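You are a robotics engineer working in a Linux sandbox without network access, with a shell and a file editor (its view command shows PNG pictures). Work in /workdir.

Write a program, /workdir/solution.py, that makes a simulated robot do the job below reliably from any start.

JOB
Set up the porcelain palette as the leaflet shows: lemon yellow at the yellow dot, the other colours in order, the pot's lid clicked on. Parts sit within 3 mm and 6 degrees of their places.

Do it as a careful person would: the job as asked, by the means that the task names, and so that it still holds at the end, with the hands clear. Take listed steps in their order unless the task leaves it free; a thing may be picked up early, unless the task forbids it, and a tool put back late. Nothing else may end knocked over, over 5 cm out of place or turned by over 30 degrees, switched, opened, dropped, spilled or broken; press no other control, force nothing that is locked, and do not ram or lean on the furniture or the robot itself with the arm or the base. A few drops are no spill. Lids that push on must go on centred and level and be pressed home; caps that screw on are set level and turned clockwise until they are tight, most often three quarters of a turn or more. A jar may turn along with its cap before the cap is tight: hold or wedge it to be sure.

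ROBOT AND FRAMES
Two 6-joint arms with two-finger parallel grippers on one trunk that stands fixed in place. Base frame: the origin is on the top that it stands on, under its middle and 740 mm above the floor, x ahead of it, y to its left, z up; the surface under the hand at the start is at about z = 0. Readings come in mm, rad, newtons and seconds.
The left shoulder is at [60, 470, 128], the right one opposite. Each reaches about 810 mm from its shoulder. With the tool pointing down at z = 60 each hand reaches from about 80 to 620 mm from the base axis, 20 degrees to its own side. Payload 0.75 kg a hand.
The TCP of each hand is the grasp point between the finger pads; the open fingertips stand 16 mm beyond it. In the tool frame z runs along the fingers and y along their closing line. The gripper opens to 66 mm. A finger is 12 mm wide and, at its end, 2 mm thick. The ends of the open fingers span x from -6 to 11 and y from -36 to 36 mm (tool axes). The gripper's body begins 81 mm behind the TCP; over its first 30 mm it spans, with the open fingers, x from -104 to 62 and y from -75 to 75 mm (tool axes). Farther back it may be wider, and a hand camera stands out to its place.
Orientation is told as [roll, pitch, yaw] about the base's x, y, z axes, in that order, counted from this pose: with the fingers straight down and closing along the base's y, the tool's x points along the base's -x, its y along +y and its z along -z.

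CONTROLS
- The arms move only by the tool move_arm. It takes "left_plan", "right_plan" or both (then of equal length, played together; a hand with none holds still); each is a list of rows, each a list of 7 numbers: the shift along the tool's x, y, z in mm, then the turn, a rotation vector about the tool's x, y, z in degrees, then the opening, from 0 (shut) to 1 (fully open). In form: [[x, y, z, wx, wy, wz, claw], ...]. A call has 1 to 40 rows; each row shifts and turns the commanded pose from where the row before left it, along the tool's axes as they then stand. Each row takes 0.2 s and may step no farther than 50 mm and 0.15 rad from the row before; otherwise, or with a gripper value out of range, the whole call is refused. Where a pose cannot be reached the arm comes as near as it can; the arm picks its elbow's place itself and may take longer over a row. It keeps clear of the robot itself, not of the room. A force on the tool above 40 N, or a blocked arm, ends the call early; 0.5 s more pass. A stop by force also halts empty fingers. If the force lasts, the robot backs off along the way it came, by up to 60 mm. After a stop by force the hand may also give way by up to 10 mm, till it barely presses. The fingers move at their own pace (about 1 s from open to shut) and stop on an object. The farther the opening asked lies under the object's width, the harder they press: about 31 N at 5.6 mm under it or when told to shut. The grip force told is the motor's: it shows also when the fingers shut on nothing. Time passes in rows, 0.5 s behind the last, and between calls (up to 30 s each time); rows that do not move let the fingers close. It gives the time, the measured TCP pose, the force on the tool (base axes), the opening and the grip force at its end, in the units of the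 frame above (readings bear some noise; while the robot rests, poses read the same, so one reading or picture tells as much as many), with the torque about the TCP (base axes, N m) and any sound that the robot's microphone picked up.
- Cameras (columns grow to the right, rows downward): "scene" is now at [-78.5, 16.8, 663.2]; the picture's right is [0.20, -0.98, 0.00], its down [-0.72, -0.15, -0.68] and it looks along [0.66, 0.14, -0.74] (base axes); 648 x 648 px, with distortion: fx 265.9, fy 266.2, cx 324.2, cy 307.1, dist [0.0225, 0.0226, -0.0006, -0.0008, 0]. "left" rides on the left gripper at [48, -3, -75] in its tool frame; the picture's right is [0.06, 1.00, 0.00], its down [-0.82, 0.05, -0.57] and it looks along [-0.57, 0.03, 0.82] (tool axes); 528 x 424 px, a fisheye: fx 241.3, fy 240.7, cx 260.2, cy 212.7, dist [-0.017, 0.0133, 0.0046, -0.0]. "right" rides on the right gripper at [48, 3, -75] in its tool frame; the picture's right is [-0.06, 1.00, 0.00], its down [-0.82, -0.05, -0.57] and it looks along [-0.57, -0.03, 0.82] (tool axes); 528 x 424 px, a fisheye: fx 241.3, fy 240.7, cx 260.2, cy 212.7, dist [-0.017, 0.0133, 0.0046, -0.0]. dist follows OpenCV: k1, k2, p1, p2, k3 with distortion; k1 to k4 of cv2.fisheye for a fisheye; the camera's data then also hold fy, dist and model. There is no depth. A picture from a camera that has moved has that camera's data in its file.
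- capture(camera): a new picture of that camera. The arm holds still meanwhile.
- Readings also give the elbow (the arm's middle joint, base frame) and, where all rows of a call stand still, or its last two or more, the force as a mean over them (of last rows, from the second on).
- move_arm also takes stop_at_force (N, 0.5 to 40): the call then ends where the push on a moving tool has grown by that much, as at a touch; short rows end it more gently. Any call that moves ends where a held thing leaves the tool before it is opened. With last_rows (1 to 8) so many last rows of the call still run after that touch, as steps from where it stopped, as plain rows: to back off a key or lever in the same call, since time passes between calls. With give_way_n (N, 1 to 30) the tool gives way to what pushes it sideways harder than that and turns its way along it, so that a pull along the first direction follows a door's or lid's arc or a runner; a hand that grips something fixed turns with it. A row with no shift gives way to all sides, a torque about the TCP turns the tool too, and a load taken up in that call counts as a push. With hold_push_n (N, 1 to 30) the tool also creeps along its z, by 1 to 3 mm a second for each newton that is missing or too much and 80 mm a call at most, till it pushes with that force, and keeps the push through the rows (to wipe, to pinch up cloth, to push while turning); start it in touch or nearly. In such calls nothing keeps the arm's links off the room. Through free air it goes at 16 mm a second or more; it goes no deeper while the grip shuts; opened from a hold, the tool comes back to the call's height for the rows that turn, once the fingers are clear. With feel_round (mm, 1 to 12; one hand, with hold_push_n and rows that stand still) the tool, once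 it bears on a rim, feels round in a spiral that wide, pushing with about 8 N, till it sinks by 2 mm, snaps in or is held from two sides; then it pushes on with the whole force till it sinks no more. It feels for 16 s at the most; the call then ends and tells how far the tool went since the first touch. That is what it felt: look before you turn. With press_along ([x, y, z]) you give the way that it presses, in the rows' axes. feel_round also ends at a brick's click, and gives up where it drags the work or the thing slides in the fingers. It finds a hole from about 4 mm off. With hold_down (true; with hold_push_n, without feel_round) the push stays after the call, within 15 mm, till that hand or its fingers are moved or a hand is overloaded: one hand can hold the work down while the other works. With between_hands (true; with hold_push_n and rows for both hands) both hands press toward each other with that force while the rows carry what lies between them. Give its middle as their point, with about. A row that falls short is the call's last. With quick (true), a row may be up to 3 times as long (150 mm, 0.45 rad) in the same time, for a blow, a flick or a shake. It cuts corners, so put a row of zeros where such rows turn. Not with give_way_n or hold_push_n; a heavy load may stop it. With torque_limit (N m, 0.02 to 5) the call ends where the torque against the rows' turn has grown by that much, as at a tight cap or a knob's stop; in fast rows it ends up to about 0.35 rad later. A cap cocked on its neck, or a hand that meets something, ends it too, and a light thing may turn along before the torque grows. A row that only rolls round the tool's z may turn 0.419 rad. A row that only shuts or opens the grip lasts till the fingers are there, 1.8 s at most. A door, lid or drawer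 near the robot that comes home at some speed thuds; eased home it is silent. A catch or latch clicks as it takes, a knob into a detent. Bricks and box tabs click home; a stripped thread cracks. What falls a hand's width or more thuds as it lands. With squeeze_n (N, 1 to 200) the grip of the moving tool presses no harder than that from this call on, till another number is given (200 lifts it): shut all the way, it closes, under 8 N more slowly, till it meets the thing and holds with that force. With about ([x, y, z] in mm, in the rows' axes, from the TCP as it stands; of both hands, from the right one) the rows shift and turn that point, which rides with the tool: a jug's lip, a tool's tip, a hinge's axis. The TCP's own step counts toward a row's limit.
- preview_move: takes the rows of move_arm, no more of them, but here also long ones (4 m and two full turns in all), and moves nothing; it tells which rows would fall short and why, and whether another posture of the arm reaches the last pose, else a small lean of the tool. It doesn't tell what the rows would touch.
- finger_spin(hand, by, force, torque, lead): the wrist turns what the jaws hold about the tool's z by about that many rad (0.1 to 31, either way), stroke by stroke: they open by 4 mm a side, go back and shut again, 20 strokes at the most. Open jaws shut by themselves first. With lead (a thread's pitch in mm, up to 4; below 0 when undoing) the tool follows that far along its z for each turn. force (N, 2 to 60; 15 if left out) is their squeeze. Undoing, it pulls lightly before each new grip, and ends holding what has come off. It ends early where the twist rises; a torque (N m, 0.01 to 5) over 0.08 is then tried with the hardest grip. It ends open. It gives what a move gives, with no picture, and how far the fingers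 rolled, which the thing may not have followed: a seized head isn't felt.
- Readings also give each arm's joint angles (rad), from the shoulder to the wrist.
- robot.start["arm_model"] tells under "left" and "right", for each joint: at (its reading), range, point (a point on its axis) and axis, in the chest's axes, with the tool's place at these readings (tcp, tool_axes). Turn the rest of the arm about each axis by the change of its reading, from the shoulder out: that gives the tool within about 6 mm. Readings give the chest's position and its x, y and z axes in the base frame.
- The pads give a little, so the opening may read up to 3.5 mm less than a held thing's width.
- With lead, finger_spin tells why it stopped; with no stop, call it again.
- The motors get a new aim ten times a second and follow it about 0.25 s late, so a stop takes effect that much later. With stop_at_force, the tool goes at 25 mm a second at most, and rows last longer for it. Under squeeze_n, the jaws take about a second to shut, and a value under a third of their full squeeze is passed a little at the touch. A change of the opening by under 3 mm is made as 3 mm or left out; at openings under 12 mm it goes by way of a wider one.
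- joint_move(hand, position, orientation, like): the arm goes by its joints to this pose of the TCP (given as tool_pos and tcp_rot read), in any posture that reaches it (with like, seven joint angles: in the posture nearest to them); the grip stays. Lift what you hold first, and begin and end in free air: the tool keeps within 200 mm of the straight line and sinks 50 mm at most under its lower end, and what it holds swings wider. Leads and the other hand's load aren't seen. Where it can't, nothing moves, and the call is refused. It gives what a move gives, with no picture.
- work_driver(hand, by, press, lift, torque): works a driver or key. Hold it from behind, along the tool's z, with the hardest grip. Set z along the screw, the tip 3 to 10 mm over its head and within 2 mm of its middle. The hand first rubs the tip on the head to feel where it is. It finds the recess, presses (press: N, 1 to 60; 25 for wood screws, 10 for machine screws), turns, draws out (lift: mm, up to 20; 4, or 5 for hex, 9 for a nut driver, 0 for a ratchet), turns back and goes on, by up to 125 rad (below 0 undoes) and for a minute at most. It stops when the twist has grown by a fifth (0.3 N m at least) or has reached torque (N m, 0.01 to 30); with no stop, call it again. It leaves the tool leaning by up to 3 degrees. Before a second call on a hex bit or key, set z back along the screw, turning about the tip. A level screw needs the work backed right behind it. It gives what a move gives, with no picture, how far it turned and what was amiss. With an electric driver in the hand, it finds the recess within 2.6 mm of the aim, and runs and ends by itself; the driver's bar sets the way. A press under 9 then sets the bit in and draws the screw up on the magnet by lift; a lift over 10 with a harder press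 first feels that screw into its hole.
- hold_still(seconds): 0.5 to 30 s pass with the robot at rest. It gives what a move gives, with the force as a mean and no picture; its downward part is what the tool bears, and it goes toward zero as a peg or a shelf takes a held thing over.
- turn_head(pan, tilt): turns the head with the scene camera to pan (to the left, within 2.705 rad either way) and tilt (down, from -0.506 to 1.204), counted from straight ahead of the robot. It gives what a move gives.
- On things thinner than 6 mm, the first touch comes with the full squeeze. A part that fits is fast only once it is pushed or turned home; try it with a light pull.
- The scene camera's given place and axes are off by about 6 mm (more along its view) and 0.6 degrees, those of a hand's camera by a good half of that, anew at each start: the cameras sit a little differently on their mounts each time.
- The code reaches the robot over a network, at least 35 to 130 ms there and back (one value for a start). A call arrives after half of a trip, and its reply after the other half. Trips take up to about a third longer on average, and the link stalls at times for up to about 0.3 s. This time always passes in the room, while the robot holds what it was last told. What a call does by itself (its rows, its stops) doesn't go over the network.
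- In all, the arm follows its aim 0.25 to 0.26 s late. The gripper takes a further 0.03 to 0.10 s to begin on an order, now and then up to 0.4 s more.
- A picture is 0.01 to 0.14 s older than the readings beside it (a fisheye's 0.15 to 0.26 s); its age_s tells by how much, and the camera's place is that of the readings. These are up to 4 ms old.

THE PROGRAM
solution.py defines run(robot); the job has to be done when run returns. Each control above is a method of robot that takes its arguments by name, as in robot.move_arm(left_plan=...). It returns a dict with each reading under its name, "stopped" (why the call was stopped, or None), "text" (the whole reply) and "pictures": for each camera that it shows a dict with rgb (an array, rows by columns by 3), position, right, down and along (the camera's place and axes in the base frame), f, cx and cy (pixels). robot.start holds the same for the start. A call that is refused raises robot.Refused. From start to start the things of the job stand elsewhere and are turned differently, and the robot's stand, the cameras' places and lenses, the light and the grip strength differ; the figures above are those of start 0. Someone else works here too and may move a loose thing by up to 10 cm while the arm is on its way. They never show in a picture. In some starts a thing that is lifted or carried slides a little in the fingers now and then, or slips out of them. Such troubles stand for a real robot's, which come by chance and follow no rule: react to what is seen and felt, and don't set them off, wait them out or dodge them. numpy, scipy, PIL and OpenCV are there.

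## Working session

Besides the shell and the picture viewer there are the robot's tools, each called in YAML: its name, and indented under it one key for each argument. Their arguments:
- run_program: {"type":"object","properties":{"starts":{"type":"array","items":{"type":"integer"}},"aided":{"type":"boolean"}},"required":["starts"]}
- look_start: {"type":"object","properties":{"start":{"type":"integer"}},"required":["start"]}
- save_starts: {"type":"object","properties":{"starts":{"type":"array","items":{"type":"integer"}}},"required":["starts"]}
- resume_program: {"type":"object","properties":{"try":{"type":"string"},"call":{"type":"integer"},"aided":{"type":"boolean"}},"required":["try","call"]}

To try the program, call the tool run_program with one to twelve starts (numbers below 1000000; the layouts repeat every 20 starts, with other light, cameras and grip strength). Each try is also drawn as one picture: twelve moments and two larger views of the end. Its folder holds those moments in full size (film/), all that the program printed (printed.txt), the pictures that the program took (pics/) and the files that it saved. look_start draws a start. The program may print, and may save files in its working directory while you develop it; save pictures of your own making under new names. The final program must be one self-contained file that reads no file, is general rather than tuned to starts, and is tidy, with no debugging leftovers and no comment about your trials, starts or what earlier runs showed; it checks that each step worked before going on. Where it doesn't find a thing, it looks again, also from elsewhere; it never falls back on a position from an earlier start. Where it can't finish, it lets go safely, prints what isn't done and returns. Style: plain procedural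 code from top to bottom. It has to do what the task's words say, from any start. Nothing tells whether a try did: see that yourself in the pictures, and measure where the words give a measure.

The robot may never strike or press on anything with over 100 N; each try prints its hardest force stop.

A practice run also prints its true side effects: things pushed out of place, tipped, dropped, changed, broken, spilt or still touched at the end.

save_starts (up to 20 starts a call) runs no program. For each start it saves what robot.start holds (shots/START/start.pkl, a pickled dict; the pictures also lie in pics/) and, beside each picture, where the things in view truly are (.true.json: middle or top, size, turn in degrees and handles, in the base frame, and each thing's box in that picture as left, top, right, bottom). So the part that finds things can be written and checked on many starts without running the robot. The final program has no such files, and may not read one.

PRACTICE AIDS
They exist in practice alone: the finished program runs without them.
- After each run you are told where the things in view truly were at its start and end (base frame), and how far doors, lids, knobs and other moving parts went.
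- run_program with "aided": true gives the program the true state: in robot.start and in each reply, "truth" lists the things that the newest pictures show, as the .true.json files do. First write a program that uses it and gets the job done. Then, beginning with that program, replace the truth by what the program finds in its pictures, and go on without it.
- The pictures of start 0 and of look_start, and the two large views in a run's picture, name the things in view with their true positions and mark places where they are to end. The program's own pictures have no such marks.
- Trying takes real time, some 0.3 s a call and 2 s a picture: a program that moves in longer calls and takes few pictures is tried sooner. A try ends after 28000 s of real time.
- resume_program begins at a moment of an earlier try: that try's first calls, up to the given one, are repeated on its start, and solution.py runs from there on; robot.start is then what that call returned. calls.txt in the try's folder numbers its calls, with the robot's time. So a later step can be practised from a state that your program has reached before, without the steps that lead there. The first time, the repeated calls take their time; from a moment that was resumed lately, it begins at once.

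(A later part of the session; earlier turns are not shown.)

```bash
cd /workdir && python mkfinal.py && wc -l final.py && sed -n 1,420p final.py
```

```text
unused top set()
1365 lines; no docstring: ['frame', 'is_free']
1364 final.py
"""Set up the porcelain palette as its leaflet shows: twelve paint wells, four mixing cups, the pot and its lid.

The head's camera finds the palette and the parts. The hand's camera then measures each part before the grip, in the
fingers and over its seat, by fitting edge models to the picture. Poses are 4 x 4 matrices in mm; angles are in degrees,
except for joint angles.
"""
import cv2
import numpy as np
from scipy.optimize import linear_sum_assignment
from scipy.spatial.transform import Rotation

inv = np.linalg.inv
norm = np.linalg.norm
DOWN = np.diag([-1.0, 1.0, -1.0, 1.0])


# ---------------------------------------------------------------- poses

def frame(rotation, position):
    pose = np.eye(4)
    pose[:3, :3], pose[:3, 3] = rotation, position
    return pose


def shift(x=0.0, y=0.0, z=0.0):
    return frame(np.eye(3), (x, y, z))


def twist(step):
    """Pose from a shift (mm) and a rotation vector (degrees)."""
    return frame(cv2.Rodrigues(np.radians(np.array(step[3:], float)))[0], step[:3])


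def untwist(pose):
    return np.r_[pose[:3, 3], Rotation.from_matrix(pose[:3, :3]).as_rotvec(degrees=True)]


def flat(x, y, z, yaw):
    return twist([x, y, z, 0, 0, yaw])


def yaw_of(pose):
    return np.degrees(np.arctan2(pose[..., 1, 0] - pose[..., 0, 1], pose[..., 0, 0] + pose[..., 1, 1]))


def upright(pose):
    return flat(*pose[:3, 3], yaw_of(pose))


def tilt_of(pose):
    return np.degrees(np.arccos(np.clip(pose[2, 2], -1, 1)))


def wrap(angle, period=360.0):
    return (angle + period / 2) % period - period / 2


def unit(angle):
    return np.array([np.cos(np.radians(angle)), np.sin(np.radians(angle))])


def carry(pose, points):
    return points @ pose[:3, :3].T + pose[:3, 3]


def carry_all(poses, points):
    """The points as each of a stack of poses carries them."""
    return points @ np.swapaxes(poses[..., :3, :3], -1, -2) + poses[..., None, :3, 3]


def apart(pose, other):
    """The level distance between poses."""
    return norm(pose[..., :2, 3] - other[..., :2, 3], axis=-1)


# ---------------------------------------------------------------- pictures and edge fitting

def camera_pose(picture):
    axes = np.array([picture["right"], picture["down"], picture["along"]], float).T
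    return frame(Rotation.from_matrix(axes).as_matrix(), picture["position"])


def make_view(picture):
    """A picture with its lens, its nominal pose and the channels that edges are sought in."""
    rgb = cv2.GaussianBlur(np.asarray(picture["rgb"], np.float32), (0, 0), 0.7)
    rows, columns = np.indices(rgb.shape[:2])
    free = (columns > 3) & (columns < rgb.shape[1] - 4) & (rows > 3) & (rows < rgb.shape[0] - 4)
    if picture["model"] == "fisheye":
        free &= np.hypot(columns - picture["cx"], rows - picture["cy"]) < 1.05 * picture["f"]
    view = {key: picture[key] for key in ("f", "fy", "cx", "cy", "dist", "model")}
    return dict(view, rgb=rgb, free=free, white=np.percentile(rgb[free], 96, axis=0), pose=camera_pose(picture))


def project(view, points):
    """Pixels of points that are given in the camera's frame."""
    x, y, z = points[..., 0], points[..., 1], points[..., 2]
    k = view["dist"]
    if view["model"] == "fisheye":
        radius = np.hypot(x, y) + 1e-9
        angle = np.arctan2(radius, z)
        square = angle * angle
        scale = angle * (1 + square * (k[0] + square * (k[1] + square * (k[2] + square * k[3])))) / radius
        u, v = x * scale, y * scale
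    else:
        x, y = x / np.maximum(z, 1e-3), y / np.maximum(z, 1e-3)
        square = x * x + y * y
        scale = 1 + square * (k[0] + square * (k[1] + square * k[4]))
        u = x * scale + 2 * k[2] * x * y + k[3] * (square + 2 * x * x)
        v = y * scale + 2 * k[3] * x * y + k[2] * (square + 2 * y * y)
    return np.stack([view["f"] * u + view["cx"], view["fy"] * v + view["cy"]], -1)


def pixels_at(image, pixels):
    """Bilinear samples of an image at an (n, m, 2) array of pixels."""
    pixels = np.clip(pixels, -1e4, 1e4).astype(np.float32)
    return cv2.remap(image, pixels, None, cv2.INTER_LINEAR, borderMode=cv2.BORDER_REPLICATE)


def is_free(view, pixels):
    free = view["free"]
    columns = np.clip(np.rint(pixels[..., 0]), 0, free.shape[1] - 1).astype(int)
    rows = np.clip(np.rint(pixels[..., 1]), 0, free.shape[0] - 1).astype(int)
    return free[rows, columns]


def line_edge(start, end, count, trim=0.0):
    """Edge samples (point, tangent, 0); seen from above, the channel is higher to the right of the tangent."""
    start, end = np.array(start, float), np.array(end, float)
    length = norm(end - start)
    tangent = (end - start) / length
    points = start + np.linspace(trim, length - trim, count)[:, None] * tangent
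    return np.c_[points, np.tile(tangent, (count, 1)), np.zeros(count)]


def ring_edge(centre, radius, z, count, outward):
    """Edge samples on a level circle; outward is +1 where the channel is higher outside."""
    cos, sin = unit((np.arange(count) + 0.5) * 360 / count)
    return np.c_[centre[0] + radius * cos, centre[1] + radius * sin, np.full(count, float(z)),
                 -sin * outward, cos * outward, np.zeros((count, 2))]


def either_way(edges):
    """Mark edge samples as an outline, against which the background may be higher or lower."""
    return np.c_[edges[:, :6], np.ones(len(edges))]


def facing(edges, eye, margin=0.0):
    """Which level edges have the eye on their higher side, or within a margin of it."""
    return (eye[0] - edges[:, 0]) * edges[:, 4] - (eye[1] - edges[:, 1]) * edges[:, 3] > -margin


def edge_pixels(view, pose, edges):
    """Pixels of edge samples and the unit normals toward their higher side."""
    pixels = project(view, carry(pose, edges[:, :3]))
    tangent = project(view, carry(pose, edges[:, :3] + 0.1 * edges[:, 3:6])) - pixels
    tangent /= norm(tangent, axis=1)[:, None] + 1e-12
    return pixels, np.c_[-tangent[:, 1], tangent[:, 0]]


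def seek_edges(channel, pixels, normals, either, reach):
    """Offset along each normal to the best edge within reach, and its sense: 1 rising, -1 falling, 0 none."""
    steps = np.arange(-reach - 1, reach + 1.01, 0.5)
    line = pixels[:, None] + normals[:, None] * steps[None, :, None]
    across = np.c_[-normals[:, 1], normals[:, 0]][:, None]
    profile = sum(pixels_at(channel, line + across * side) for side in (-1.5, 0, 1.5)) / 3
    rise = profile[:, 2:] - profile[:, :-2]
    slope = np.where(either[:, None], abs(rise), rise)
    before, peak, after, steps = slope[:, :-2], slope[:, 1:-1], slope[:, 2:], steps[2:-2]
    merit = peak * (peak >= before) * (peak >= after) * (peak > 2) / (1 + (steps / reach) ** 2)
    at = np.arange(len(pixels)), merit.argmax(1)
    bend = np.minimum(before[at] - 2 * peak[at] + after[at], -1e-6)
    offsets = steps[at[1]] + np.clip(0.25 * (before[at] - after[at]) / bend, -0.5, 0.5)
    return offsets, np.sign(rise[:, 1:-1][at]) * (merit[at] > 0)


def fit_edges(view, channel, model, pose, spread, reaches):
    """Refine a model's pose in the camera's frame; spread (mm, degrees) says how far the guess may be off.

    Gives the pose, the number of samples that lie on an edge and the number of samples in view.
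    """
    guess, swell = pose, 0.0
    stiffness = 1 / np.r_[spread, 0.3] ** 2
    nudges = [twist(0.01 * row) for row in np.eye(6)]
    for reach in reaches:
        edges = model(inv(pose)[:3, 3])
        pixels, normals = edge_pixels(view, pose, edges)
        shown = is_free(view, pixels)
        if shown.sum() < 8:
            return guess, 0, 1
        edges, pixels, normals = edges[shown], pixels[shown], normals[shown]
        offsets, sense = seek_edges(channel, pixels, normals, edges[:, 6], reach)
        target = pixels + normals * offsets[:, None]
        slopes = [((project(view, carry(pose @ nudge, edges[:, :3])) - pixels) * normals).sum(1) / 0.01
                  for nudge in nudges]
        jacobian = np.c_[np.array(slopes).T, sense]
        for scale in (reach / 2, reach / 4, reach / 5):
            miss = ((target - project(view, carry(pose, edges[:, :3]))) * normals).sum(1) - swell * sense
            weight = abs(sense) / (1 + (miss / scale) ** 2) / max(1.0, reach / 3) ** 2
            pull = jacobian.T @ (weight * miss) - stiffness * np.r_[untwist(inv(guess) @ pose), swell]
            step = np.linalg.solve(jacobian.T @ (jacobian * weight[:, None]) + np.diag(stiffness), pull)
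            pose, swell = pose @ twist(step[:6]), swell + step[6]
    return pose, int(abs(sense) @ (abs(miss) < 0.9)), len(edges)


def best_guesses(view, channel, edges, poses, blur, count):
    """The poses at which a model's edges best agree with the blurred picture."""
    soft = cv2.GaussianBlur(channel, (0, 0), blur)
    slope = np.dstack([cv2.Sobel(soft, -1, 1, 0), cv2.Sobel(soft, -1, 0, 1)])
    size = norm(slope, axis=2, keepdims=True)
    slope *= view["free"][..., None] / (size + np.percentile(size, 75) + 1e-3)
    poses = np.array(poses)
    ends = [project(view, carry_all(poses, points)) for points in (edges[:, :3], edges[:, :3] + 0.1 * edges[:, 3:6])]
    tangent = ends[1] - ends[0]
    tangent /= norm(tangent, axis=2, keepdims=True) + 1e-12
    seen = pixels_at(slope.astype(np.float32), ends[0])
    merit = seen[..., 1] * tangent[..., 0] - seen[..., 0] * tangent[..., 1]
    return list(poses[np.argsort(-np.where(edges[:, 6], abs(merit), merit).sum(1))[:count]])


# ---------------------------------------------------------------- shapes

FLOOR, RIB_TOP, TRAY = 8.0, 13.2, 4.0
POCKET_RADIUS, CORNER, HALF_PLATE = 75.0, 100.9, 127.7
SLOPE = np.tan(np.radians(15))
HEIGHT = dict(well=20.0, cup=20.0, pot=42.2, lid=11.5)
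RADIUS = dict(well=35.0, cup=21.8, pot=25.0, lid=28.0)
PORCELAIN = (0.78, 0.77, 0.78)
PAINTS = {"lemon yellow": (1.06, 1.0, 0.22), "ochre": (0.85, 0.64, 0.23), "orange": (1.02, 0.5, 0.16),
          "scarlet": (0.87, 0.14, 0.17), "rose": (1.02, 0.59, 0.77), "violet": (0.56, 0.27, 0.8),
          "ultramarine": (0.2, 0.32, 0.87), "turquoise": (0.18, 0.84, 0.91), "sap green": (0.29, 0.61, 0.21),
          "burnt sienna": (0.57, 0.29, 0.21), "slate grey": (0.62, 0.66, 0.74), "lamp black": (0.19, 0.18, 0.2)}


def list_parts():
    """The parts in the leaflet's order, each with its seat in the palette's frame; the dot lies toward -x."""
    parts = [dict(name=name, kind="well", colour=colour,
                  seat=flat(*POCKET_RADIUS * unit(180 - 30 * k), FLOOR, 90 - 30 * k))
             for k, (name, colour) in enumerate(PAINTS.items())]
    parts += [dict(name=f"cup {k + 1}", kind="cup", colour=PORCELAIN,
                   seat=flat(*CORNER * 2 ** 0.5 * unit(45 + 90 * k), FLOOR, 0)) for k in range(4)]
    parts.append(dict(name="pot", kind="pot", colour=(0.27, 0.43, 0.6), seat=shift(z=FLOOR)))
    parts.append(dict(name="lid", kind="lid", colour=(0.42, 0.65, 0.87), seat=shift(z=FLOOR + 35.7)))
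    return [dict(part, pose=None, known=False, placed=False, tries=0, misses=[], failed=[]) for part in parts]


def well_corners(inset=0.0):
    """Outline of a paint well, anticlockwise; its wide end lies toward +y."""
    end = 25.0 - inset
    middle = 18.1 - inset / np.cos(np.radians(15))
    narrow, wide = middle - end * SLOPE, middle + end * SLOPE
    return np.array([(narrow, -end), (wide, end), (-wide, end), (-narrow, -end)])


def outline(kind, z):
    corners = well_corners() if kind == "well" else RADIUS[kind] * unit(np.arange(0, 360, 22.5)).T
    return np.c_[corners, np.full(len(corners), z)]


def outside(kind, points):
    """How far points, in a part's frame, lie outside its outline as seen from above."""
    x, y = points[..., 0], points[..., 1]
    if kind == "well":
        return np.maximum(abs(y) - 25.0, (abs(x) - 18.1 - y * SLOPE) * np.cos(np.radians(15)))
    return np.hypot(x, y) - RADIUS[kind]


def loop_edge(corners, z, outward, spacing, trim):
    """Edge samples round an anticlockwise polygon."""
    sides = []
    for start, end in zip(corners, np.roll(corners, -1, 0)):
        start, end = (start, end)[::outward]
        sides.append(line_edge([*start, z], [*end, z], int((norm(end - start) - 2 * trim) / spacing) + 1, trim))
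    return np.vstack(sides)


def rib_outline():
    """Both sides of all the palette's blue ribs, at their top."""
    edges = []
    for apothem, outward in ((46.3, -1), (49.6, 1), (100.4, -1), (103.6, 1)):
        corners = unit(15 + 30 * np.arange(12)).T * apothem / np.cos(np.radians(15))
        edges.append(loop_edge(corners, RIB_TOP, outward, 4.5, 5))
    for angle in range(15, 360, 30):
        spoke = np.vstack([line_edge([56, -1.6, RIB_TOP], [98, -1.6, RIB_TOP], 9),
                           line_edge([98, 1.6, RIB_TOP], [56, 1.6, RIB_TOP], 9)])
        edges.append(move_edges(flat(0, 0, 0, angle), spoke))
    edges += [ring_edge((0, 0), 25.4, RIB_TOP, 32, -1), ring_edge((0, 0), 28.6, RIB_TOP, 32, 1)]
    for x in (-CORNER, CORNER):
        for y in (-CORNER, CORNER):
            edges += [ring_edge((x, y), 22.4, RIB_TOP, 28, -1), ring_edge((x, y), 25.4, RIB_TOP, 28, 1)]
    return np.vstack(edges)


def move_edges(pose, edges):
    return np.c_[carry(pose, edges[:, :3]), edges[:, 3:6] @ pose[:3, :3].T, edges[:, 6]]


RIBS = rib_outline()
PLATE = loop_edge(HALF_PLATE * np.array([(1, -1), (1, 1), (-1, 1), (-1, -1)]), FLOOR, -1, 8, 25)
WELL_RIM = loop_edge(well_corners(0.1), 20, -1, 3.5, 3)
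WELL_INSIDE = loop_edge(well_corners(2.1), 20, 1, 3.5, 3)
WELL_PAINT = loop_edge(well_corners(2.1), 16.7, 1, 3.5, 3)


def part_edges(kind, eye, seated):
    """The edges of a part that show from an eye in its frame; a seat hides its foot."""
    if kind == "well":
        rim = WELL_RIM[facing(WELL_RIM, eye, 0.5 * eye[2])]
        return np.vstack([rim, WELL_INSIDE, WELL_PAINT[~facing(WELL_PAINT, eye)]])
    radius, height = RADIUS[kind], HEIGHT[kind]
    top = ring_edge((0, 0), radius, height, 48, -1)
    near = ~facing(top, eye)
    edges = [top[~near], ring_edge((0, 0), radius - 0.6, 0, 48, -1)[near & (kind == "lid" or not seated)]]
    if norm(eye[:2]) > radius + 10:
        for side in (-1, 1):
            x, y = radius * unit(np.degrees(np.arctan2(eye[1], eye[0]) + side * np.arccos(radius / norm(eye[:2]))))
            edges.append(line_edge(*[(x, y, height), (x, y, 3)][::side], int(height / 5), 2))
    inside = ring_edge((0, 0), radius - (2.2 if kind == "cup" else 2.5), height, 48, 1)
    if kind == "cup":
        return np.vstack([either_way(np.vstack(edges)), inside])
    return np.vstack(edges + [inside[near & (kind == "pot")]])


def palette_edges(placed, eye):
    """The edges of the palette and of the wells in it that show well from an eye in its frame."""
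    ribs = RIBS.copy()
    ribs[facing(ribs, eye), 2] = FLOOR
    paints = []
    for part in placed:
        ribs = ribs[outside(part["kind"], carry(inv(part["seat"]), ribs[:, :3])) > 2.2]
        if part["kind"] == "well":
            near = facing(WELL_INSIDE, carry(inv(part["seat"]), eye))
            paints.append(move_edges(part["seat"], np.vstack([WELL_INSIDE[near], WELL_PAINT[~near]])))
    edges = np.vstack([ribs, PLATE[facing(PLATE, eye)], *paints])
    rays = (eye - edges[:, :3]) / np.maximum(eye[2] - edges[:, 2:3], 1.0)
    shown = norm(rays[:, :2], axis=1) < 2.0
    for part in placed:
        for z in np.arange(part["seat"][2, 3] + HEIGHT[part["kind"]], RIB_TOP, -7.0):
            rise = z - edges[:, 2:3]
            crossing = carry(inv(part["seat"]), edges[:, :3] + rays * rise)
            shown &= (outside(part["kind"], crossing) > 1.5) | (rise[:, 0] < 4)
    return edges[shown]


def channel_of(kind, rgb):
    """The mix of colours in which a kind of part stands out."""
    return 1.5 * (rgb[..., 2] - rgb[..., 0]) if kind in ("pot", "lid") else rgb.min(-1)


def finger_outline(opening, side):
    """One finger's silhouette in the tool's frame, from its knuckle over its tip and back along its pad."""
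    points = np.array([(21, 90, -25), (18.9, 10.6, -25), (8.1, 1, 16.3), (8.1, 0, 16.3), (-1.7, 0, 16.3),
                       (-14, 0, -57), (-19, 0, -90), (21, 90, -90)])
    return (points + (0, opening / 2 + 0.7, 0)) * (1, side, 1)


def finger_edges(opening):
    """Edge samples on the outlines of both fingers, in the tool's frame."""
    edges = []
    for side in (-1, 1):
        points = finger_outline(opening, side)
        for first, count, trim in ((1, 14, 4), (3, 4, 2.5), (4, 16, 5)):
            edges.append(line_edge(*points[first:first + 2][::side], count, trim))
    return np.vstack(edges)


def without(view, polygon, margin):
    """A view in which a polygon of pixels and a margin round it are no longer free."""
    polygon = np.rint(np.clip(polygon, -2000, 2000)).astype(np.int32)
    cover = np.zeros(view["free"].shape, np.uint8)
    cv2.fillPoly(cover, [polygon], 1)
    cv2.polylines(cover, [polygon], True, 1, 2 * margin + 1)
    return dict(view, free=view["free"] & (cover == 0))


def without_fingers(view, mount, opening):
    for side in (-1, 1):
        corners = carry(inv(mount), finger_outline(opening, side))
        dense = np.linspace(corners, np.roll(corners, -1, 0), 8, endpoint=False, axis=1).reshape(-1, 3)
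        view = without(view, project(view, dense), 4)
    return view


def without_part(view, kind, pose):
    corners = np.vstack([outline(kind, 0), outline(kind, HEIGHT[kind])])
    return without(view, cv2.convexHull(np.float32(project(view, carry(inv(view["pose"]) @ pose, corners)))), 6)


# ---------------------------------------------------------------- finding things

GRAIN = 2.0
ARM_CORNER = (175, 340)
LEAST_MERIT = dict(well=0.4, lid=0.62, pot=0.4, cup=0.55)


def grid_of(left, right, near, far, z):
    """Points of a level plane, GRAIN apart, with x along the columns and y along the rows."""
    xs, ys = np.meshgrid(np.arange(near, far + 0.1, GRAIN), np.arange(right, left + 0.1, GRAIN))
    return np.dstack([xs, ys, np.full(xs.shape, float(z))])


def colours_at(view, points):
    """The colours that a view shows at an (n, m, 3) array of points, and where it shows any."""
    pixels = project(view, carry(inv(view["pose"]), points))
    return pixels_at(view["rgb"], pixels), is_free(view, pixels)


def likeness(image, shown, stencil, mask):
    """Normalised correlation of the shown parts of an image with a stencil, less where much is hidden."""
    def spread(values, kernel):
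        return cv2.filter2D((values * shown).astype(np.float32), -1, (kernel / mask.sum()).astype(np.float32),
                            borderType=cv2.BORDER_CONSTANT)

    stencil = (stencil - stencil[mask].mean()) / stencil[mask].std() * mask
    share = np.maximum(spread(1, mask), 0.01)
    mean = spread(image, mask) / share
    variance = np.maximum(spread(image ** 2, mask) / share - mean ** 2, 0)
    return (spread(image, stencil) - mean * spread(1, stencil)) / np.sqrt((variance + 25) * np.maximum(share, 0.75))


def sharpened(image):
```

```bash
cd /workdir && sed -n 420,900p final.py
```

```text
def sharpened(image):
    return image - cv2.GaussianBlur(image, (0, 0), 5 / GRAIN)


def shape_scores(view, kind, area, floor):
    """For each point of an area: how much it looks like a kind of part, at which yaw, and its colour.

    From near by a part is known by its rim; from the head a round one shows as a blob.
    """
    by_rim = kind == "well" or (view["model"] == "fisheye" and kind != "lid")
    rgb, shown = colours_at(view, grid_of(*area, floor + HEIGHT[kind] * (1.0 if by_rim else 0.5)))
    patch = grid_of(42, -42, -42, 42, 0)
    yaws = np.arange(0, 360, 12 if kind == "well" else 360)
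    gaps = [outside(kind, carry(flat(0, 0, 0, -yaw), patch)) for yaw in yaws]
    image = channel_of(kind, rgb)
    if by_rim:
        image = sharpened(np.log(np.maximum(image, 0) + 30) * 150)
        scores = [likeness(image, shown, sharpened(np.exp(-((gap + 0.5) / 2.8) ** 2)), abs(gap + 3) < 9) / 0.65
                  for gap in gaps]
    else:
        scores = [likeness(image, shown, np.clip(-gaps[0] / 4, -1, 1), gaps[0] < 12) / 0.88]
    sample = abs(gaps[0] + 3) < 2.5 if by_rim and kind != "well" else abs(patch).max(2) < 9
    sums = cv2.filter2D(np.dstack([rgb, np.ones_like(image)]) * shown[..., None], -1, np.float32(sample))
    return np.max(scores, 0), yaws[np.argmax(scores, 0)], sums[..., :3] / np.maximum(sums[..., 3:], 1) / view["white"]


def colour_miss(seen, colour):
    """How far colours are from a paint's, which may lie in the shade."""
    colour = np.array(colour)
    light = np.clip(seen @ colour / (colour @ colour), 0.55, 1.3)
    return norm(seen / light[..., None] - colour, axis=-1) + 0.15 * abs(1 - light)


def has_colour(view, part, pose):
    """Whether a part at a pose shows its own colour rather than another paint's or the bare porcelain's."""
    middle = carry(pose, grid_of(8, -8, -6, 6, HEIGHT[part["kind"]] - 3.3))
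    seen = np.median(colours_at(view, middle)[0], axis=(0, 1)) / view["white"]
    rivals = PAINTS.values() if part["kind"] == "well" else [PORCELAIN]
    return colour_miss(seen, part["colour"]) < min(colour_miss(seen, rival) for rival in rivals) + 0.1


def find_parts(view, parts, area, floor, expected, taken):
    """The poses of those of the parts that a view shows in an area, by name; expected places are favoured."""
    places, found = grid_of(*area, 0)[..., :2], {}
    vacant = (places[..., 0] > ARM_CORNER[0]) | (abs(places[..., 1]) < ARM_CORNER[1])
    for pose in taken:
        vacant &= (norm(places - pose[:2, 3], axis=2) > 26) | (floor > pose[2, 3] + 15)
    for kind in ("well", "lid", "pot", "cup"):
        sought = [part for part in parts if part["kind"] == kind]
        if not sought:
            continue
        shape, yaws, colours = shape_scores(view, kind, area, floor)
        merits = {part["name"]: shape - 1.5 * colour_miss(colours, part["colour"]) for part in sought}
        for name in set(merits) & set(expected):
            merits[name] += 0.1 - np.minimum(norm(places - expected[name][:2, 3], axis=2) / 400, 0.25)
        while merits:
            name = max(merits, key=lambda name: (merits[name] * vacant).max())
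            merit = merits.pop(name) * vacant
            at = np.unravel_index(merit.argmax(), merit.shape)
            if merit[at] < LEAST_MERIT[kind]:
                break
            found[name] = flat(*places[at], floor, yaws[at])
            vacant &= norm(places - places[at], axis=2) > 33
    return found


def scatter(span, yaws=(0,), heights=(0,)):
    """Small level shifts and turns to try round a guess."""
    steps = np.linspace(-span, span, 2 * int(span / 1.5) + 1)
    return [flat(x, y, z, yaw) for x in steps for y in steps for z in heights for yaw in yaws]


def locate(view, channel, model, guess, trials, spread, coarse=False):
    """Fit a model at a guessed pose (base frame) and at the best of some trials round it.

    Gives its pose, the number of its edge samples that are found and their share of those in view.
    """
    guesses = [inv(view["pose"]) @ guess]
    edges = model(inv(guesses[0])[:3, 3])
    edges = edges[is_free(view, project(view, carry(guesses[0], edges[:, :3])))]
    if len(trials) and len(edges):
        guesses += best_guesses(view, channel, edges[::1 + len(edges) // 250], guesses[0] @ trials,
                                *((2.5, 8) if coarse else (1.5, 5)))
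    fits = [fit_edges(view, channel, model, pose, spread, (14, 10) * coarse + (7, 5, 4, 3, 2, 2)) for pose in guesses]
    pose, hits, shown = max(fits, key=lambda fit: fit[1])
    return view["pose"] @ pose, hits, hits / shown


def locate_part(view, kind, guess, trials, spread, seated=False):
    """Fit a part, as locate does; a round one keeps the turn of the guess."""
    spread = spread if kind == "well" else [*spread[:5], 0.01]
    channel = channel_of(kind, view["rgb"])
    return locate(view, channel, lambda eye: part_edges(kind, eye, seated), guess, trials, spread)


def locate_level(view, kind, guess):
    """Fit a part that stands about level near a guessed pose."""
    trials = scatter(6, (-4, 0, 4) if kind == "well" else (0,), (-5, 0, 5))
    return locate_part(view, kind, guess, trials, [5, 5, 8, 4, 4, 6])


def locate_tilted(view, kind, guess, count=12000):
    """Fit a part whose top shows about where it would at a guessed pose, at any lean, turn and distance."""
    random, up = np.random.default_rng(0), np.array([0, 0, HEIGHT[kind]])
    leans = Rotation.from_rotvec(random.normal(0, (20, 20, 0), (count, 3)), degrees=True)
    turns = Rotation.from_rotvec(random.uniform(0, (0, 0, 360 * (kind == "well")), (count, 3)), degrees=True)
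    ray = (inv(guess) @ view["pose"])[:3, 3] - up
    trials = np.tile(np.eye(4), (count, 1, 1))
    trials[:, :3, :3] = (leans * turns).as_matrix()
    trials[:, :3, 3] = (up - leans.apply(up) + ray * random.normal(0, 0.06, (count, 1))
                        + random.normal(0, 3 if kind == "well" else 12, (count, 3)))
    return locate_part(view, kind, guess, trials, [5, 5, 8, 8, 8, 8])


def refit_aslant(view, kind, fit):
    """A middling fit may be caught at a wrong lean: try leans that look alike, and take one that is clearly better."""
    if not 0.3 < fit[2] < 0.94:
        return fit
    top = fit[0] @ shift(z=HEIGHT[kind])
    guesses = [shift(*depth * (top - view["pose"])[:3, 3]) @ top @ twist([0, 0, 0, *lean * unit(angle + 10 * lean), 0])
               for depth in (-0.03, 0.03) for lean in (6, 15) for angle in range(0, 360, 60)]
    fits = [locate_part(view, kind, guess @ shift(z=-HEIGHT[kind]), [], [5, 5, 8, 8, 8, 8]) for guess in guesses]
    best = max(fits, key=lambda other: other[2] * (other[1] > fit[1]))
    return best if best[1] > fit[1] and best[2] > fit[2] + 0.055 else fit


def locate_palette(view, placed, guess, pivot, trials, spread, coarse=False):
    """Fit the palette; trials and spread count about a pivot, which is a pose in its frame."""
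    def model(eye):
        return move_edges(inv(pivot), palette_edges(placed, carry(pivot, eye)))

    pose, hits, share = locate(view, view["rgb"].min(2), model, guess @ pivot, trials, spread, coarse)
    return pose @ inv(pivot), hits, share


def find_palette(view, placed):
    """The palette's pose with its yellow dot toward -x, or None."""
    grid, patch = grid_of(450, -450, 60, 640, FLOOR), grid_of(150, -150, -150, 150, 0)
    rgb, shown = colours_at(view, grid)
    yaws, scores = np.arange(-45, 45, 6), []
    for yaw in yaws:
        local = abs(carry(flat(0, 0, 0, -yaw), patch)[..., :2])
        gap = local.max(2) - HALF_PLATE
        rings = np.exp(-((norm(local - CORNER, axis=2) - 24) / 4) ** 2)
        scores.append(likeness(rgb.min(2), shown, np.clip(-gap / 4, -1, 1) - 2 * rings,
                               (gap < 14) & (norm(local, axis=2) > 112)))
    turn, *at = np.unravel_index(np.argmax(scores), np.shape(scores))
    guess = flat(*grid[tuple(at)][:2], 0, yaws[turn])
    pose, _, share = locate_palette(view, placed, guess, shift(), scatter(6, (-3, 0, 3)), [3, 3, 2, 0.3, 0.3, 3])
    turned = [pose @ flat(0, 0, 0, yaw) for yaw in range(0, 360, 90)]
    dots = [colours_at(view, carry(pose, grid_of(6, -6, -124, -110, FLOOR)))[0] / view["white"] for pose in turned]
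    yellow = [(dot[..., :2].min(2) - dot[..., 2]).max() for dot in dots]
    pose = turned[np.argmax(yellow)]
    if share < 0.4 or max(yellow) < 0.15:
        return None
    return flat(*pose[:2, 3], 0, yaw_of(pose))


# ---------------------------------------------------------------- arms

JOINTS = [0, 1, 3, 4, 5, 6]
FULL_OPENING = 66.0
SAFE_HEIGHT = 90.0
STIFFNESS = np.array([70.0, 280.0, 200.0, 100.0, 150.0, 25.0]) * 1000
DROOP = np.array([0, 41, 28, 37, 23, 0]) * 1e-6
DITHER = np.array([0.006, 0.020, 0.012, 0.005, 0.007, 0.008])


def make_arm(robot, name):
    """An arm's joint model and state: read is the tool's pose as read, aim as commanded, mount its camera's in it."""
    model = robot.start["arm_model"][name]
    chest = np.array(robot.start["chest position"])
    axes = np.array(model["axis"])[JOINTS]
    arm = dict(robot=robot, name=name, at=np.array(model["at"])[JOINTS], range=np.array(model["range"])[JOINTS],
               axis=axes / norm(axes, axis=1)[:, None], point=np.array(model["point"])[JOINTS] + chest,
               home=frame(Rotation.from_matrix(np.transpose(model["tool_axes"])).as_matrix(), model["tcp"] + chest),
               sag=np.zeros(6), opening=FULL_OPENING, offsets=[], parked=False, part=None, snapped=False)
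    take_readings(arm, robot.start)
    arm.update(aim=arm["read"], mount=inv(arm["read"]) @ camera_pose(robot.start["pictures"][name]))
    return arm


def forward(arm, joints):
    """The tool's pose and its Jacobian at these joint angles."""
    pose, axes, points = np.eye(4), [], []
    for axis, point, angle in zip(arm["axis"], arm["point"], joints - arm["at"]):
        axes.append(pose[:3, :3] @ axis)
        points.append(carry(pose, point))
        rotation = cv2.Rodrigues(axis * angle)[0]
        pose = pose @ frame(rotation, point - rotation @ point)
    pose = pose @ arm["home"]
    return pose, np.vstack([np.cross(axes, pose[:3, 3] - np.array(points)).T, np.transpose(axes)])


def solve(arm, goal, joints):
    """Joint angles for a tool pose, sought from a posture near by."""
    for _ in range(40):
        pose, jacobian = forward(arm, joints)
        turn = Rotation.from_matrix(goal[:3, :3] @ pose[:3, :3].T).as_rotvec()
        step = np.linalg.lstsq(jacobian, np.r_[goal[:3, 3] - pose[:3, 3], turn], rcond=None)[0]
        joints = joints + step * min(1.0, 0.3 / (abs(step).max() + 1e-12))
        if abs(step).max() < 1e-5:
            break
    return joints


def posture(arm, goal):
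    """Joint angles for a tool pose in the usual posture: elbow up, wrist unflipped."""
    wrist = carry(goal, np.array([0, 0, -200.0])) - arm["point"][1]
    heading = np.degrees(np.arctan2(wrist[1], wrist[0]))
    roll = np.radians(wrap(yaw_of(goal @ DOWN) - heading))
    side = arm["axis"][0][2]
    return solve(arm, goal, np.array([side * np.radians(heading), 0.3, 1.4, 0.0, 1.5, -side * roll]))


def take_readings(arm, reply):
    """Take over a reply's readings; a held part's surveyed place follows the hand, in case it slips out."""
    name = arm["name"]
    turn = Rotation.from_euler("xyz", reply[name + "_tcp_rot"]).as_matrix()
    arm["read"] = frame(turn, reply[name + "_tool_pos"]) @ DOWN
    arm["joints"] = solve(arm, arm["read"], np.array(reply[name + "_joint angles"])[JOINTS])
    arm["width"] = reply[name + "_grip_width"]
    arm["snapped"] = arm["snapped"] or "heard: snap" in reply["text"]
    if arm["part"]:
        carried = arm["read"] @ arm["held"]
        arm["part"]["pose"] = flat(*carried[:2, 3], TRAY, yaw_of(carried))


def rows_to(start, poses, claw):
    """Rows through poses and the pose they end at; they are rounded as the robot rounds them, so nothing adds up."""
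    rows = []
    for pose in poses:
        step = np.round(untwist(inv(start) @ pose), 1)
        rows.append([*map(float, step), claw])
        start = start @ twist(step)
    return rows, start


def play(arm, poses, rest=0):
    """Send the commanded tool through these poses; a move that is cut short raises RuntimeError."""
    steps, claw = [arm["aim"]], arm["opening"] / FULL_OPENING
    for pose in poses:
        last, step = steps[-1], untwist(inv(steps[-1]) @ pose)
        count = int(max(1, np.ceil(max(norm(step[:3]) / 45, norm(step[3:]) / 8))))
        steps += [last @ twist(step * k / count) for k in range(1, count + 1)]
    rows, arm["aim"] = rows_to(steps[0], steps[1:], claw)
    rows += [[0.0] * 6 + [claw]] * rest
    arm["parked"] = False
    for first in range(0, len(rows), 40):
        reply = arm["robot"].move_arm(**{arm["name"] + "_plan": rows[first:first + 40]})
        take_readings(arm, reply)
        if reply["stopped"] or "out of reach" in reply["text"]:
            arm["aim"] = arm["read"]
            raise RuntimeError(reply["stopped"] or "out of reach")


def sagged(arm, joints):
    """The pose to command so that the arm, which droops with its levers, comes to rest at these joint angles."""
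    return forward(arm, joints + DROOP * forward(arm, joints)[1][2] + arm["sag"])[0]


def raised(pose, height):
    return shift(z=max(0.0, height - pose[2, 3])) @ pose


def route(arm, goals, stride=30.0, swing=8.0, least_height=None):
    """Commanded poses along straight lines through the goals, the wrist turning the way its range allows."""
    poses, first = [], arm["joints"]
    for goal in goals:
        last = posture(arm, goal)
        turned = [forward(arm, first + (last - first) * k)[0] for k in np.linspace(0, 1, 5)]
        start, end = turned[0][:3, 3], turned[-1][:3, 3]
        turn = sum(norm(untwist(inv(a) @ b)[3:]) for a, b in zip(turned, turned[1:]))
        count = int(max(1, np.ceil(max(norm(end - start) / stride, turn / (0.95 * swing)))))
        for k in np.arange(1, count + 1) / count:
            joints, place = first + (last - first) * k, shift(*start + (end - start) * k)
            place = raised(place, least_height(place)) if least_height else place
            poses.append(shift(*(place - forward(arm, joints)[0])[:3, 3]) @ sagged(arm, joints))
        first = last
    return poses


def way_to(arm, goal):
    """For the empty hand: up to a safe height, across, and down to a goal."""
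    return route(arm, [raised(arm["read"], SAFE_HEIGHT), raised(goal, SAFE_HEIGHT), goal])


def can_reach(arm, goal):
    """Whether the robot's own preview lets the tool come down to a goal, and somewhat nearer to its shoulder."""
    inward = (arm["point"][1] - goal[:3, 3]) * (1, 1, 0)
    poses = route(arm, [raised(goal, 170), shift(*inward * 8 / norm(inward) - (0, 0, 5)) @ goal], 1000, 100)
    reply = arm["robot"].preview_move(**{arm["name"] + "_plan": rows_to(arm["aim"], poses, 1.0)[0]})
    return "short" not in reply["text"]


def shake(arm, joints, count=10, size=1.0):
    """A dying wobble of all joints, which leaves them in the middle of their friction."""
    return [sagged(arm, joints + DITHER * size * (-1) ** (k // 2) * (1 - k / count)) for k in range(count)] + [
        sagged(arm, joints)]


def pressing(arm, goal, force):
    """Joint angles that make the soft arm, held up at a goal, push straight down with a force."""
    joints = solve(arm, goal, arm["joints"])
    return joints - forward(arm, joints)[1][2] * force / STIFFNESS


def circling(arm, goal, force, radius):
    """One lap round a goal and back to it, pushing down and wobbling all the way."""
    laps = [shift(*radius * min(1.0, k / 2, (16 - k) / 2) * unit(30 * k)) @ goal for k in range(1, 17)]
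    return [sagged(arm, pressing(arm, pose, force) + 0.6 * DITHER * (-1) ** (k // 2)) for k, pose in enumerate(laps)]


def settle(arm, goal, within, tries, lead=(), size=1.0):
    """Bring the read pose to a goal in free air, learning how far the joints sag; gives the miss."""
    joints = posture(arm, goal)
    for _ in range(tries):
        play(arm, list(lead) + shake(arm, joints, size=size), rest=1)
        lead = ()
        miss = arm["read"][:3, 3] - goal[:3, 3]
        gain = 0.8 if norm(miss) > 2 else 0.45
        arm["sag"] = np.clip(arm["sag"] + gain * np.clip(joints - arm["joints"], -0.03, 0.03), -0.08, 0.08)
        if norm(miss * (1, 1, 0.4)) < within:
            break
    return miss


def park(arm, yaw=0):
    """Wait high up beside the work; the last move, by the joints, makes the commanded pose known again."""
    if arm["parked"]:
        return
    goal = flat(330, arm["point"][1][1], 260, yaw) @ DOWN
    play(arm, route(arm, [raised(arm["read"], 110), goal], 44)[:-1])
    take_readings(arm, arm["robot"].joint_move(
        hand=arm["name"], position=goal[:3, 3].tolist(), orientation=[0, 0, np.radians(yaw)],
        like=np.insert(posture(arm, goal), 2, 0).tolist()))
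    arm["aim"], arm["parked"] = goal, not yaw


def set_opening(arm, opening, rest=4):
    arm["opening"] = float(np.clip(opening, 0, FULL_OPENING))
    play(arm, [], rest=rest)


def hand_view(arm):
    """A picture from the hand, placed by the readings, with the fingers masked."""
    view = make_view(arm["robot"].capture(camera=arm["name"])["pictures"][arm["name"]])
    return without_fingers(dict(view, pose=arm["read"] @ arm["mount"]), arm["mount"], arm["width"])


def find_mount(arm):
    """Where the hand's camera really sits, from how the open fingers look, and how well they fit."""
    play(arm, [], rest=2)
    view = make_view(arm["robot"].capture(camera=arm["name"])["pictures"][arm["name"]])
    channel = np.minimum(view["rgb"].max(2), 110)
    edges, nominal = finger_edges(arm["width"]), inv(view["pose"]) @ arm["read"]
    grid = np.arange(-9, 9.1, 1.5)
    guesses = [nominal @ shift(x, y, z) for x in grid for y in grid for z in grid]
    fits = [fit_edges(view, channel, lambda _: edges, guess, [3, 3, 3, 0.2, 0.2, 0.2], (5, 3, 2))
            for guess in best_guesses(view, channel, edges, guesses, 2.5, 3)]
    pose, hits, shown = max(fits, key=lambda fit: fit[1])
    return inv(pose), hits / shown


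def calibrate_mount(arm):
    """Find the hand camera's mount against one background after another, till the fingers fit well."""
    best = 0.4
    for yaw in (0, 50, -50):
        park(arm, yaw)
        mount, share = find_mount(arm)
        if share >= best:
            arm["mount"], best = mount, share
        if best > 0.8:
            break


def offset_near(arm, pose):
    """How this arm's readings were last seen to differ from the survey near a pose."""
    near = sorted(arm["offsets"][::-1], key=lambda known: apart(known[0], pose) // 40)
    return shift(*near[0][1]) if near else np.eye(4)


# ---------------------------------------------------------------- choosing grips

BLOCKED = 100.0
BODY = np.array([(x, y, -81.0) for x in (-104, -62, -20, 20, 62) for y in (-75, -37, 0, 37, 75)])
FLANKS = np.array([(x, y, -81.0) for x in (-35, 35) for y in (-75, 75)] + [(-20, 0, -200), (20, 0, -200)])
TIP_HEIGHT = dict(well=9.5, cup=9.5, pot=28.0, lid=2.5)
LEEWAY = np.array([shift(*15 * unit(angle)) for angle in range(0, 360, 90)])


def list_grips(kind):
    """Ways to hold a kind of part: the tool's pose in its frame, the width held, a cost, and if it can be seated so."""
    grips = []
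    for yaw in range(0, 360, 90 if kind == "well" else 30):
        across = kind == "well" and yaw % 180 == 90
        width = 2 * RADIUS[kind] if kind != "well" else 39.0 if across else 50.0
        for lean in (0, 10, -10, 20, -20, -28):
            pose = flat(0, 0, TIP_HEIGHT[kind] + 4, yaw) @ DOWN @ twist([0, 0, 0, 0, lean, 0]) @ shift(-3, 0, -12.3)
            cost = (lean / 20) ** 2 + 0.5 * across
            grips.append(dict(name=(yaw, lean), pose=pose, width=width, cost=cost, seats=not across))
    return grips


def finger_room(pose, grip, others):
    """The least gap between the other parts and the closed fingers or the gripper's body, on a part at a pose."""
    fingers = [(x, side * (grip["width"] / 2 + thickness), z) for side in (-1, 1)
               for x, thickness, z in ((-2, 2, 16), (3, 2, 16), (8, 2, 16), (-4, 4, 4), (11, 4, 4),
                                       (-8, 9, -14), (16, 9, -14))]
    tool, room = pose @ grip["pose"], 30.0
    points = np.vstack([carry(tool, np.array(fingers, float)), carry(tool, BODY) - (0, 0, 12)])
    for kind, other in others:
        if apart(other, tool) < 170:
            local = carry(inv(other), points)
            room = min(room, outside(kind, local)[local[:, 2] < HEIGHT[kind] + 2].min(initial=room))
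    return room


def ramp(value, start, limit):
    """A cost that grows from a start on and blocks at a limit."""
    share = np.maximum(0.0, (value - start) / (limit - start))
    return np.where(share < 1, 3 * share ** 2, BLOCKED)


def strain(job, arm, tools):
    """How awkward tool poses are: near the end of the reach or the roll, the arm's foot, the leaflet or the mast."""
    shoulder, body = arm["point"][1], carry_all(tools, BODY)
    wrist = tools[..., :3, 3] - 200 * tools[..., :3, 2] - shoulder
    roll = abs(wrap(yaw_of(tools @ DOWN) - np.degrees(np.arctan2(wrist[..., 1], wrist[..., 0]))))
    outward = tools[..., None, :2, 3] - shoulder[:2]
    inmost = ((carry_all(tools, FLANKS) - shoulder)[..., :2] * outward).sum(-1) / norm(outward, axis=-1)
    return (ramp(norm(wrist + (0, 0, 45), axis=-1), 525, 592) + ramp(roll, 135, 166) + ramp(inmost.min(-1), 132, 108)
            + ramp((body[..., 0] - 0.5 * body[..., 2]).max(-1) - job["leaflet"], -15, 10)
            + ramp(norm(body[..., :2], axis=-1).min(-1), 80, 45) + ramp(body[..., 2].min(-1), 70, 45))


def other_parts(job, part):
    """The kinds and surveyed poses of what the gripper has to keep clear of."""
    return [(other["kind"], job["palette"] @ other["seat"] if other["placed"] else other["pose"])
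            for other in job["parts"] if other is not part and (other["placed"] or other["pose"] is not None)]


def spare_places(job, others):
    """Poses on the table in front of the palette, and how near each is to it, to the trays' rims or to other parts."""
    places = np.array([flat(x, y, 0, yaw) for x in range(110, 201, 15) for y in range(-200, 201, 40)
                       for yaw in range(0, 360, 30)])
    nearness = [ramp(abs((inv(job["palette"]) @ places)[:, :2, 3]).max(1) - HALF_PLATE, 60, 38)]
    nearness += [ramp(abs((places - pose)[:, :2, 3]).max(1), 108, 84) for pose in job["trays"]]
    nearness += [ramp(apart(places, pose), 105, 70) for _, pose in others]
    costs = np.max(nearness, axis=0)
    return places[costs < BLOCKED], costs[costs < BLOCKED]


def plans_to(job, goals, extras, grips, others, final):
    """For each arm and grip, the easiest of some goals, which have extra costs of their own."""
    plans = []
    for arm in job["arms"]:
        for grip in grips:
            costs = extras + grip["cost"] + strain(job, arm, goals @ grip["pose"])
            options = [(costs[k] + ramp(finger_room(goals[k], grip, others), 14, 4), k)
                       for k in np.argsort(costs)[:12] if costs[k] < BLOCKED]
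            cost, best = min(options, default=(BLOCKED, 0))
            if cost < BLOCKED:
                plans.append(dict(arm=arm, grip=grip, goal=goals[best], cost=cost, final=final))
    return plans


def list_plans(job, part):
    """Ways to take a part to its seat or, for a new grip, to a spare place from which the rest is easy."""
    grips, others = list_grips(part["kind"]), other_parts(job, part)
    seats = np.array([job["palette"] @ part["seat"] @ flat(0, 0, 0, yaw)
                      for yaw in range(0, 360, 360 if part["kind"] == "well" else 30)])
    beside = [(kind, pose) for kind, pose in others if (part["kind"], kind) != ("lid", "pot")]
    plans = plans_to(job, seats, 0.0, [grip for grip in grips if grip["seats"]], beside, True)
    places, crowding = spare_places(job, others)
    onward = np.full(len(places), BLOCKED)
    for plan in plans:
        tools = LEEWAY[:, None] @ places @ plan["grip"]["pose"]
        onward = np.minimum(onward, plan["cost"] + strain(job, plan["arm"], tools).mean(0))
    plans += plans_to(job, places, 3.0 + crowding + onward, grips, others, False)
    for plan in plans:
```

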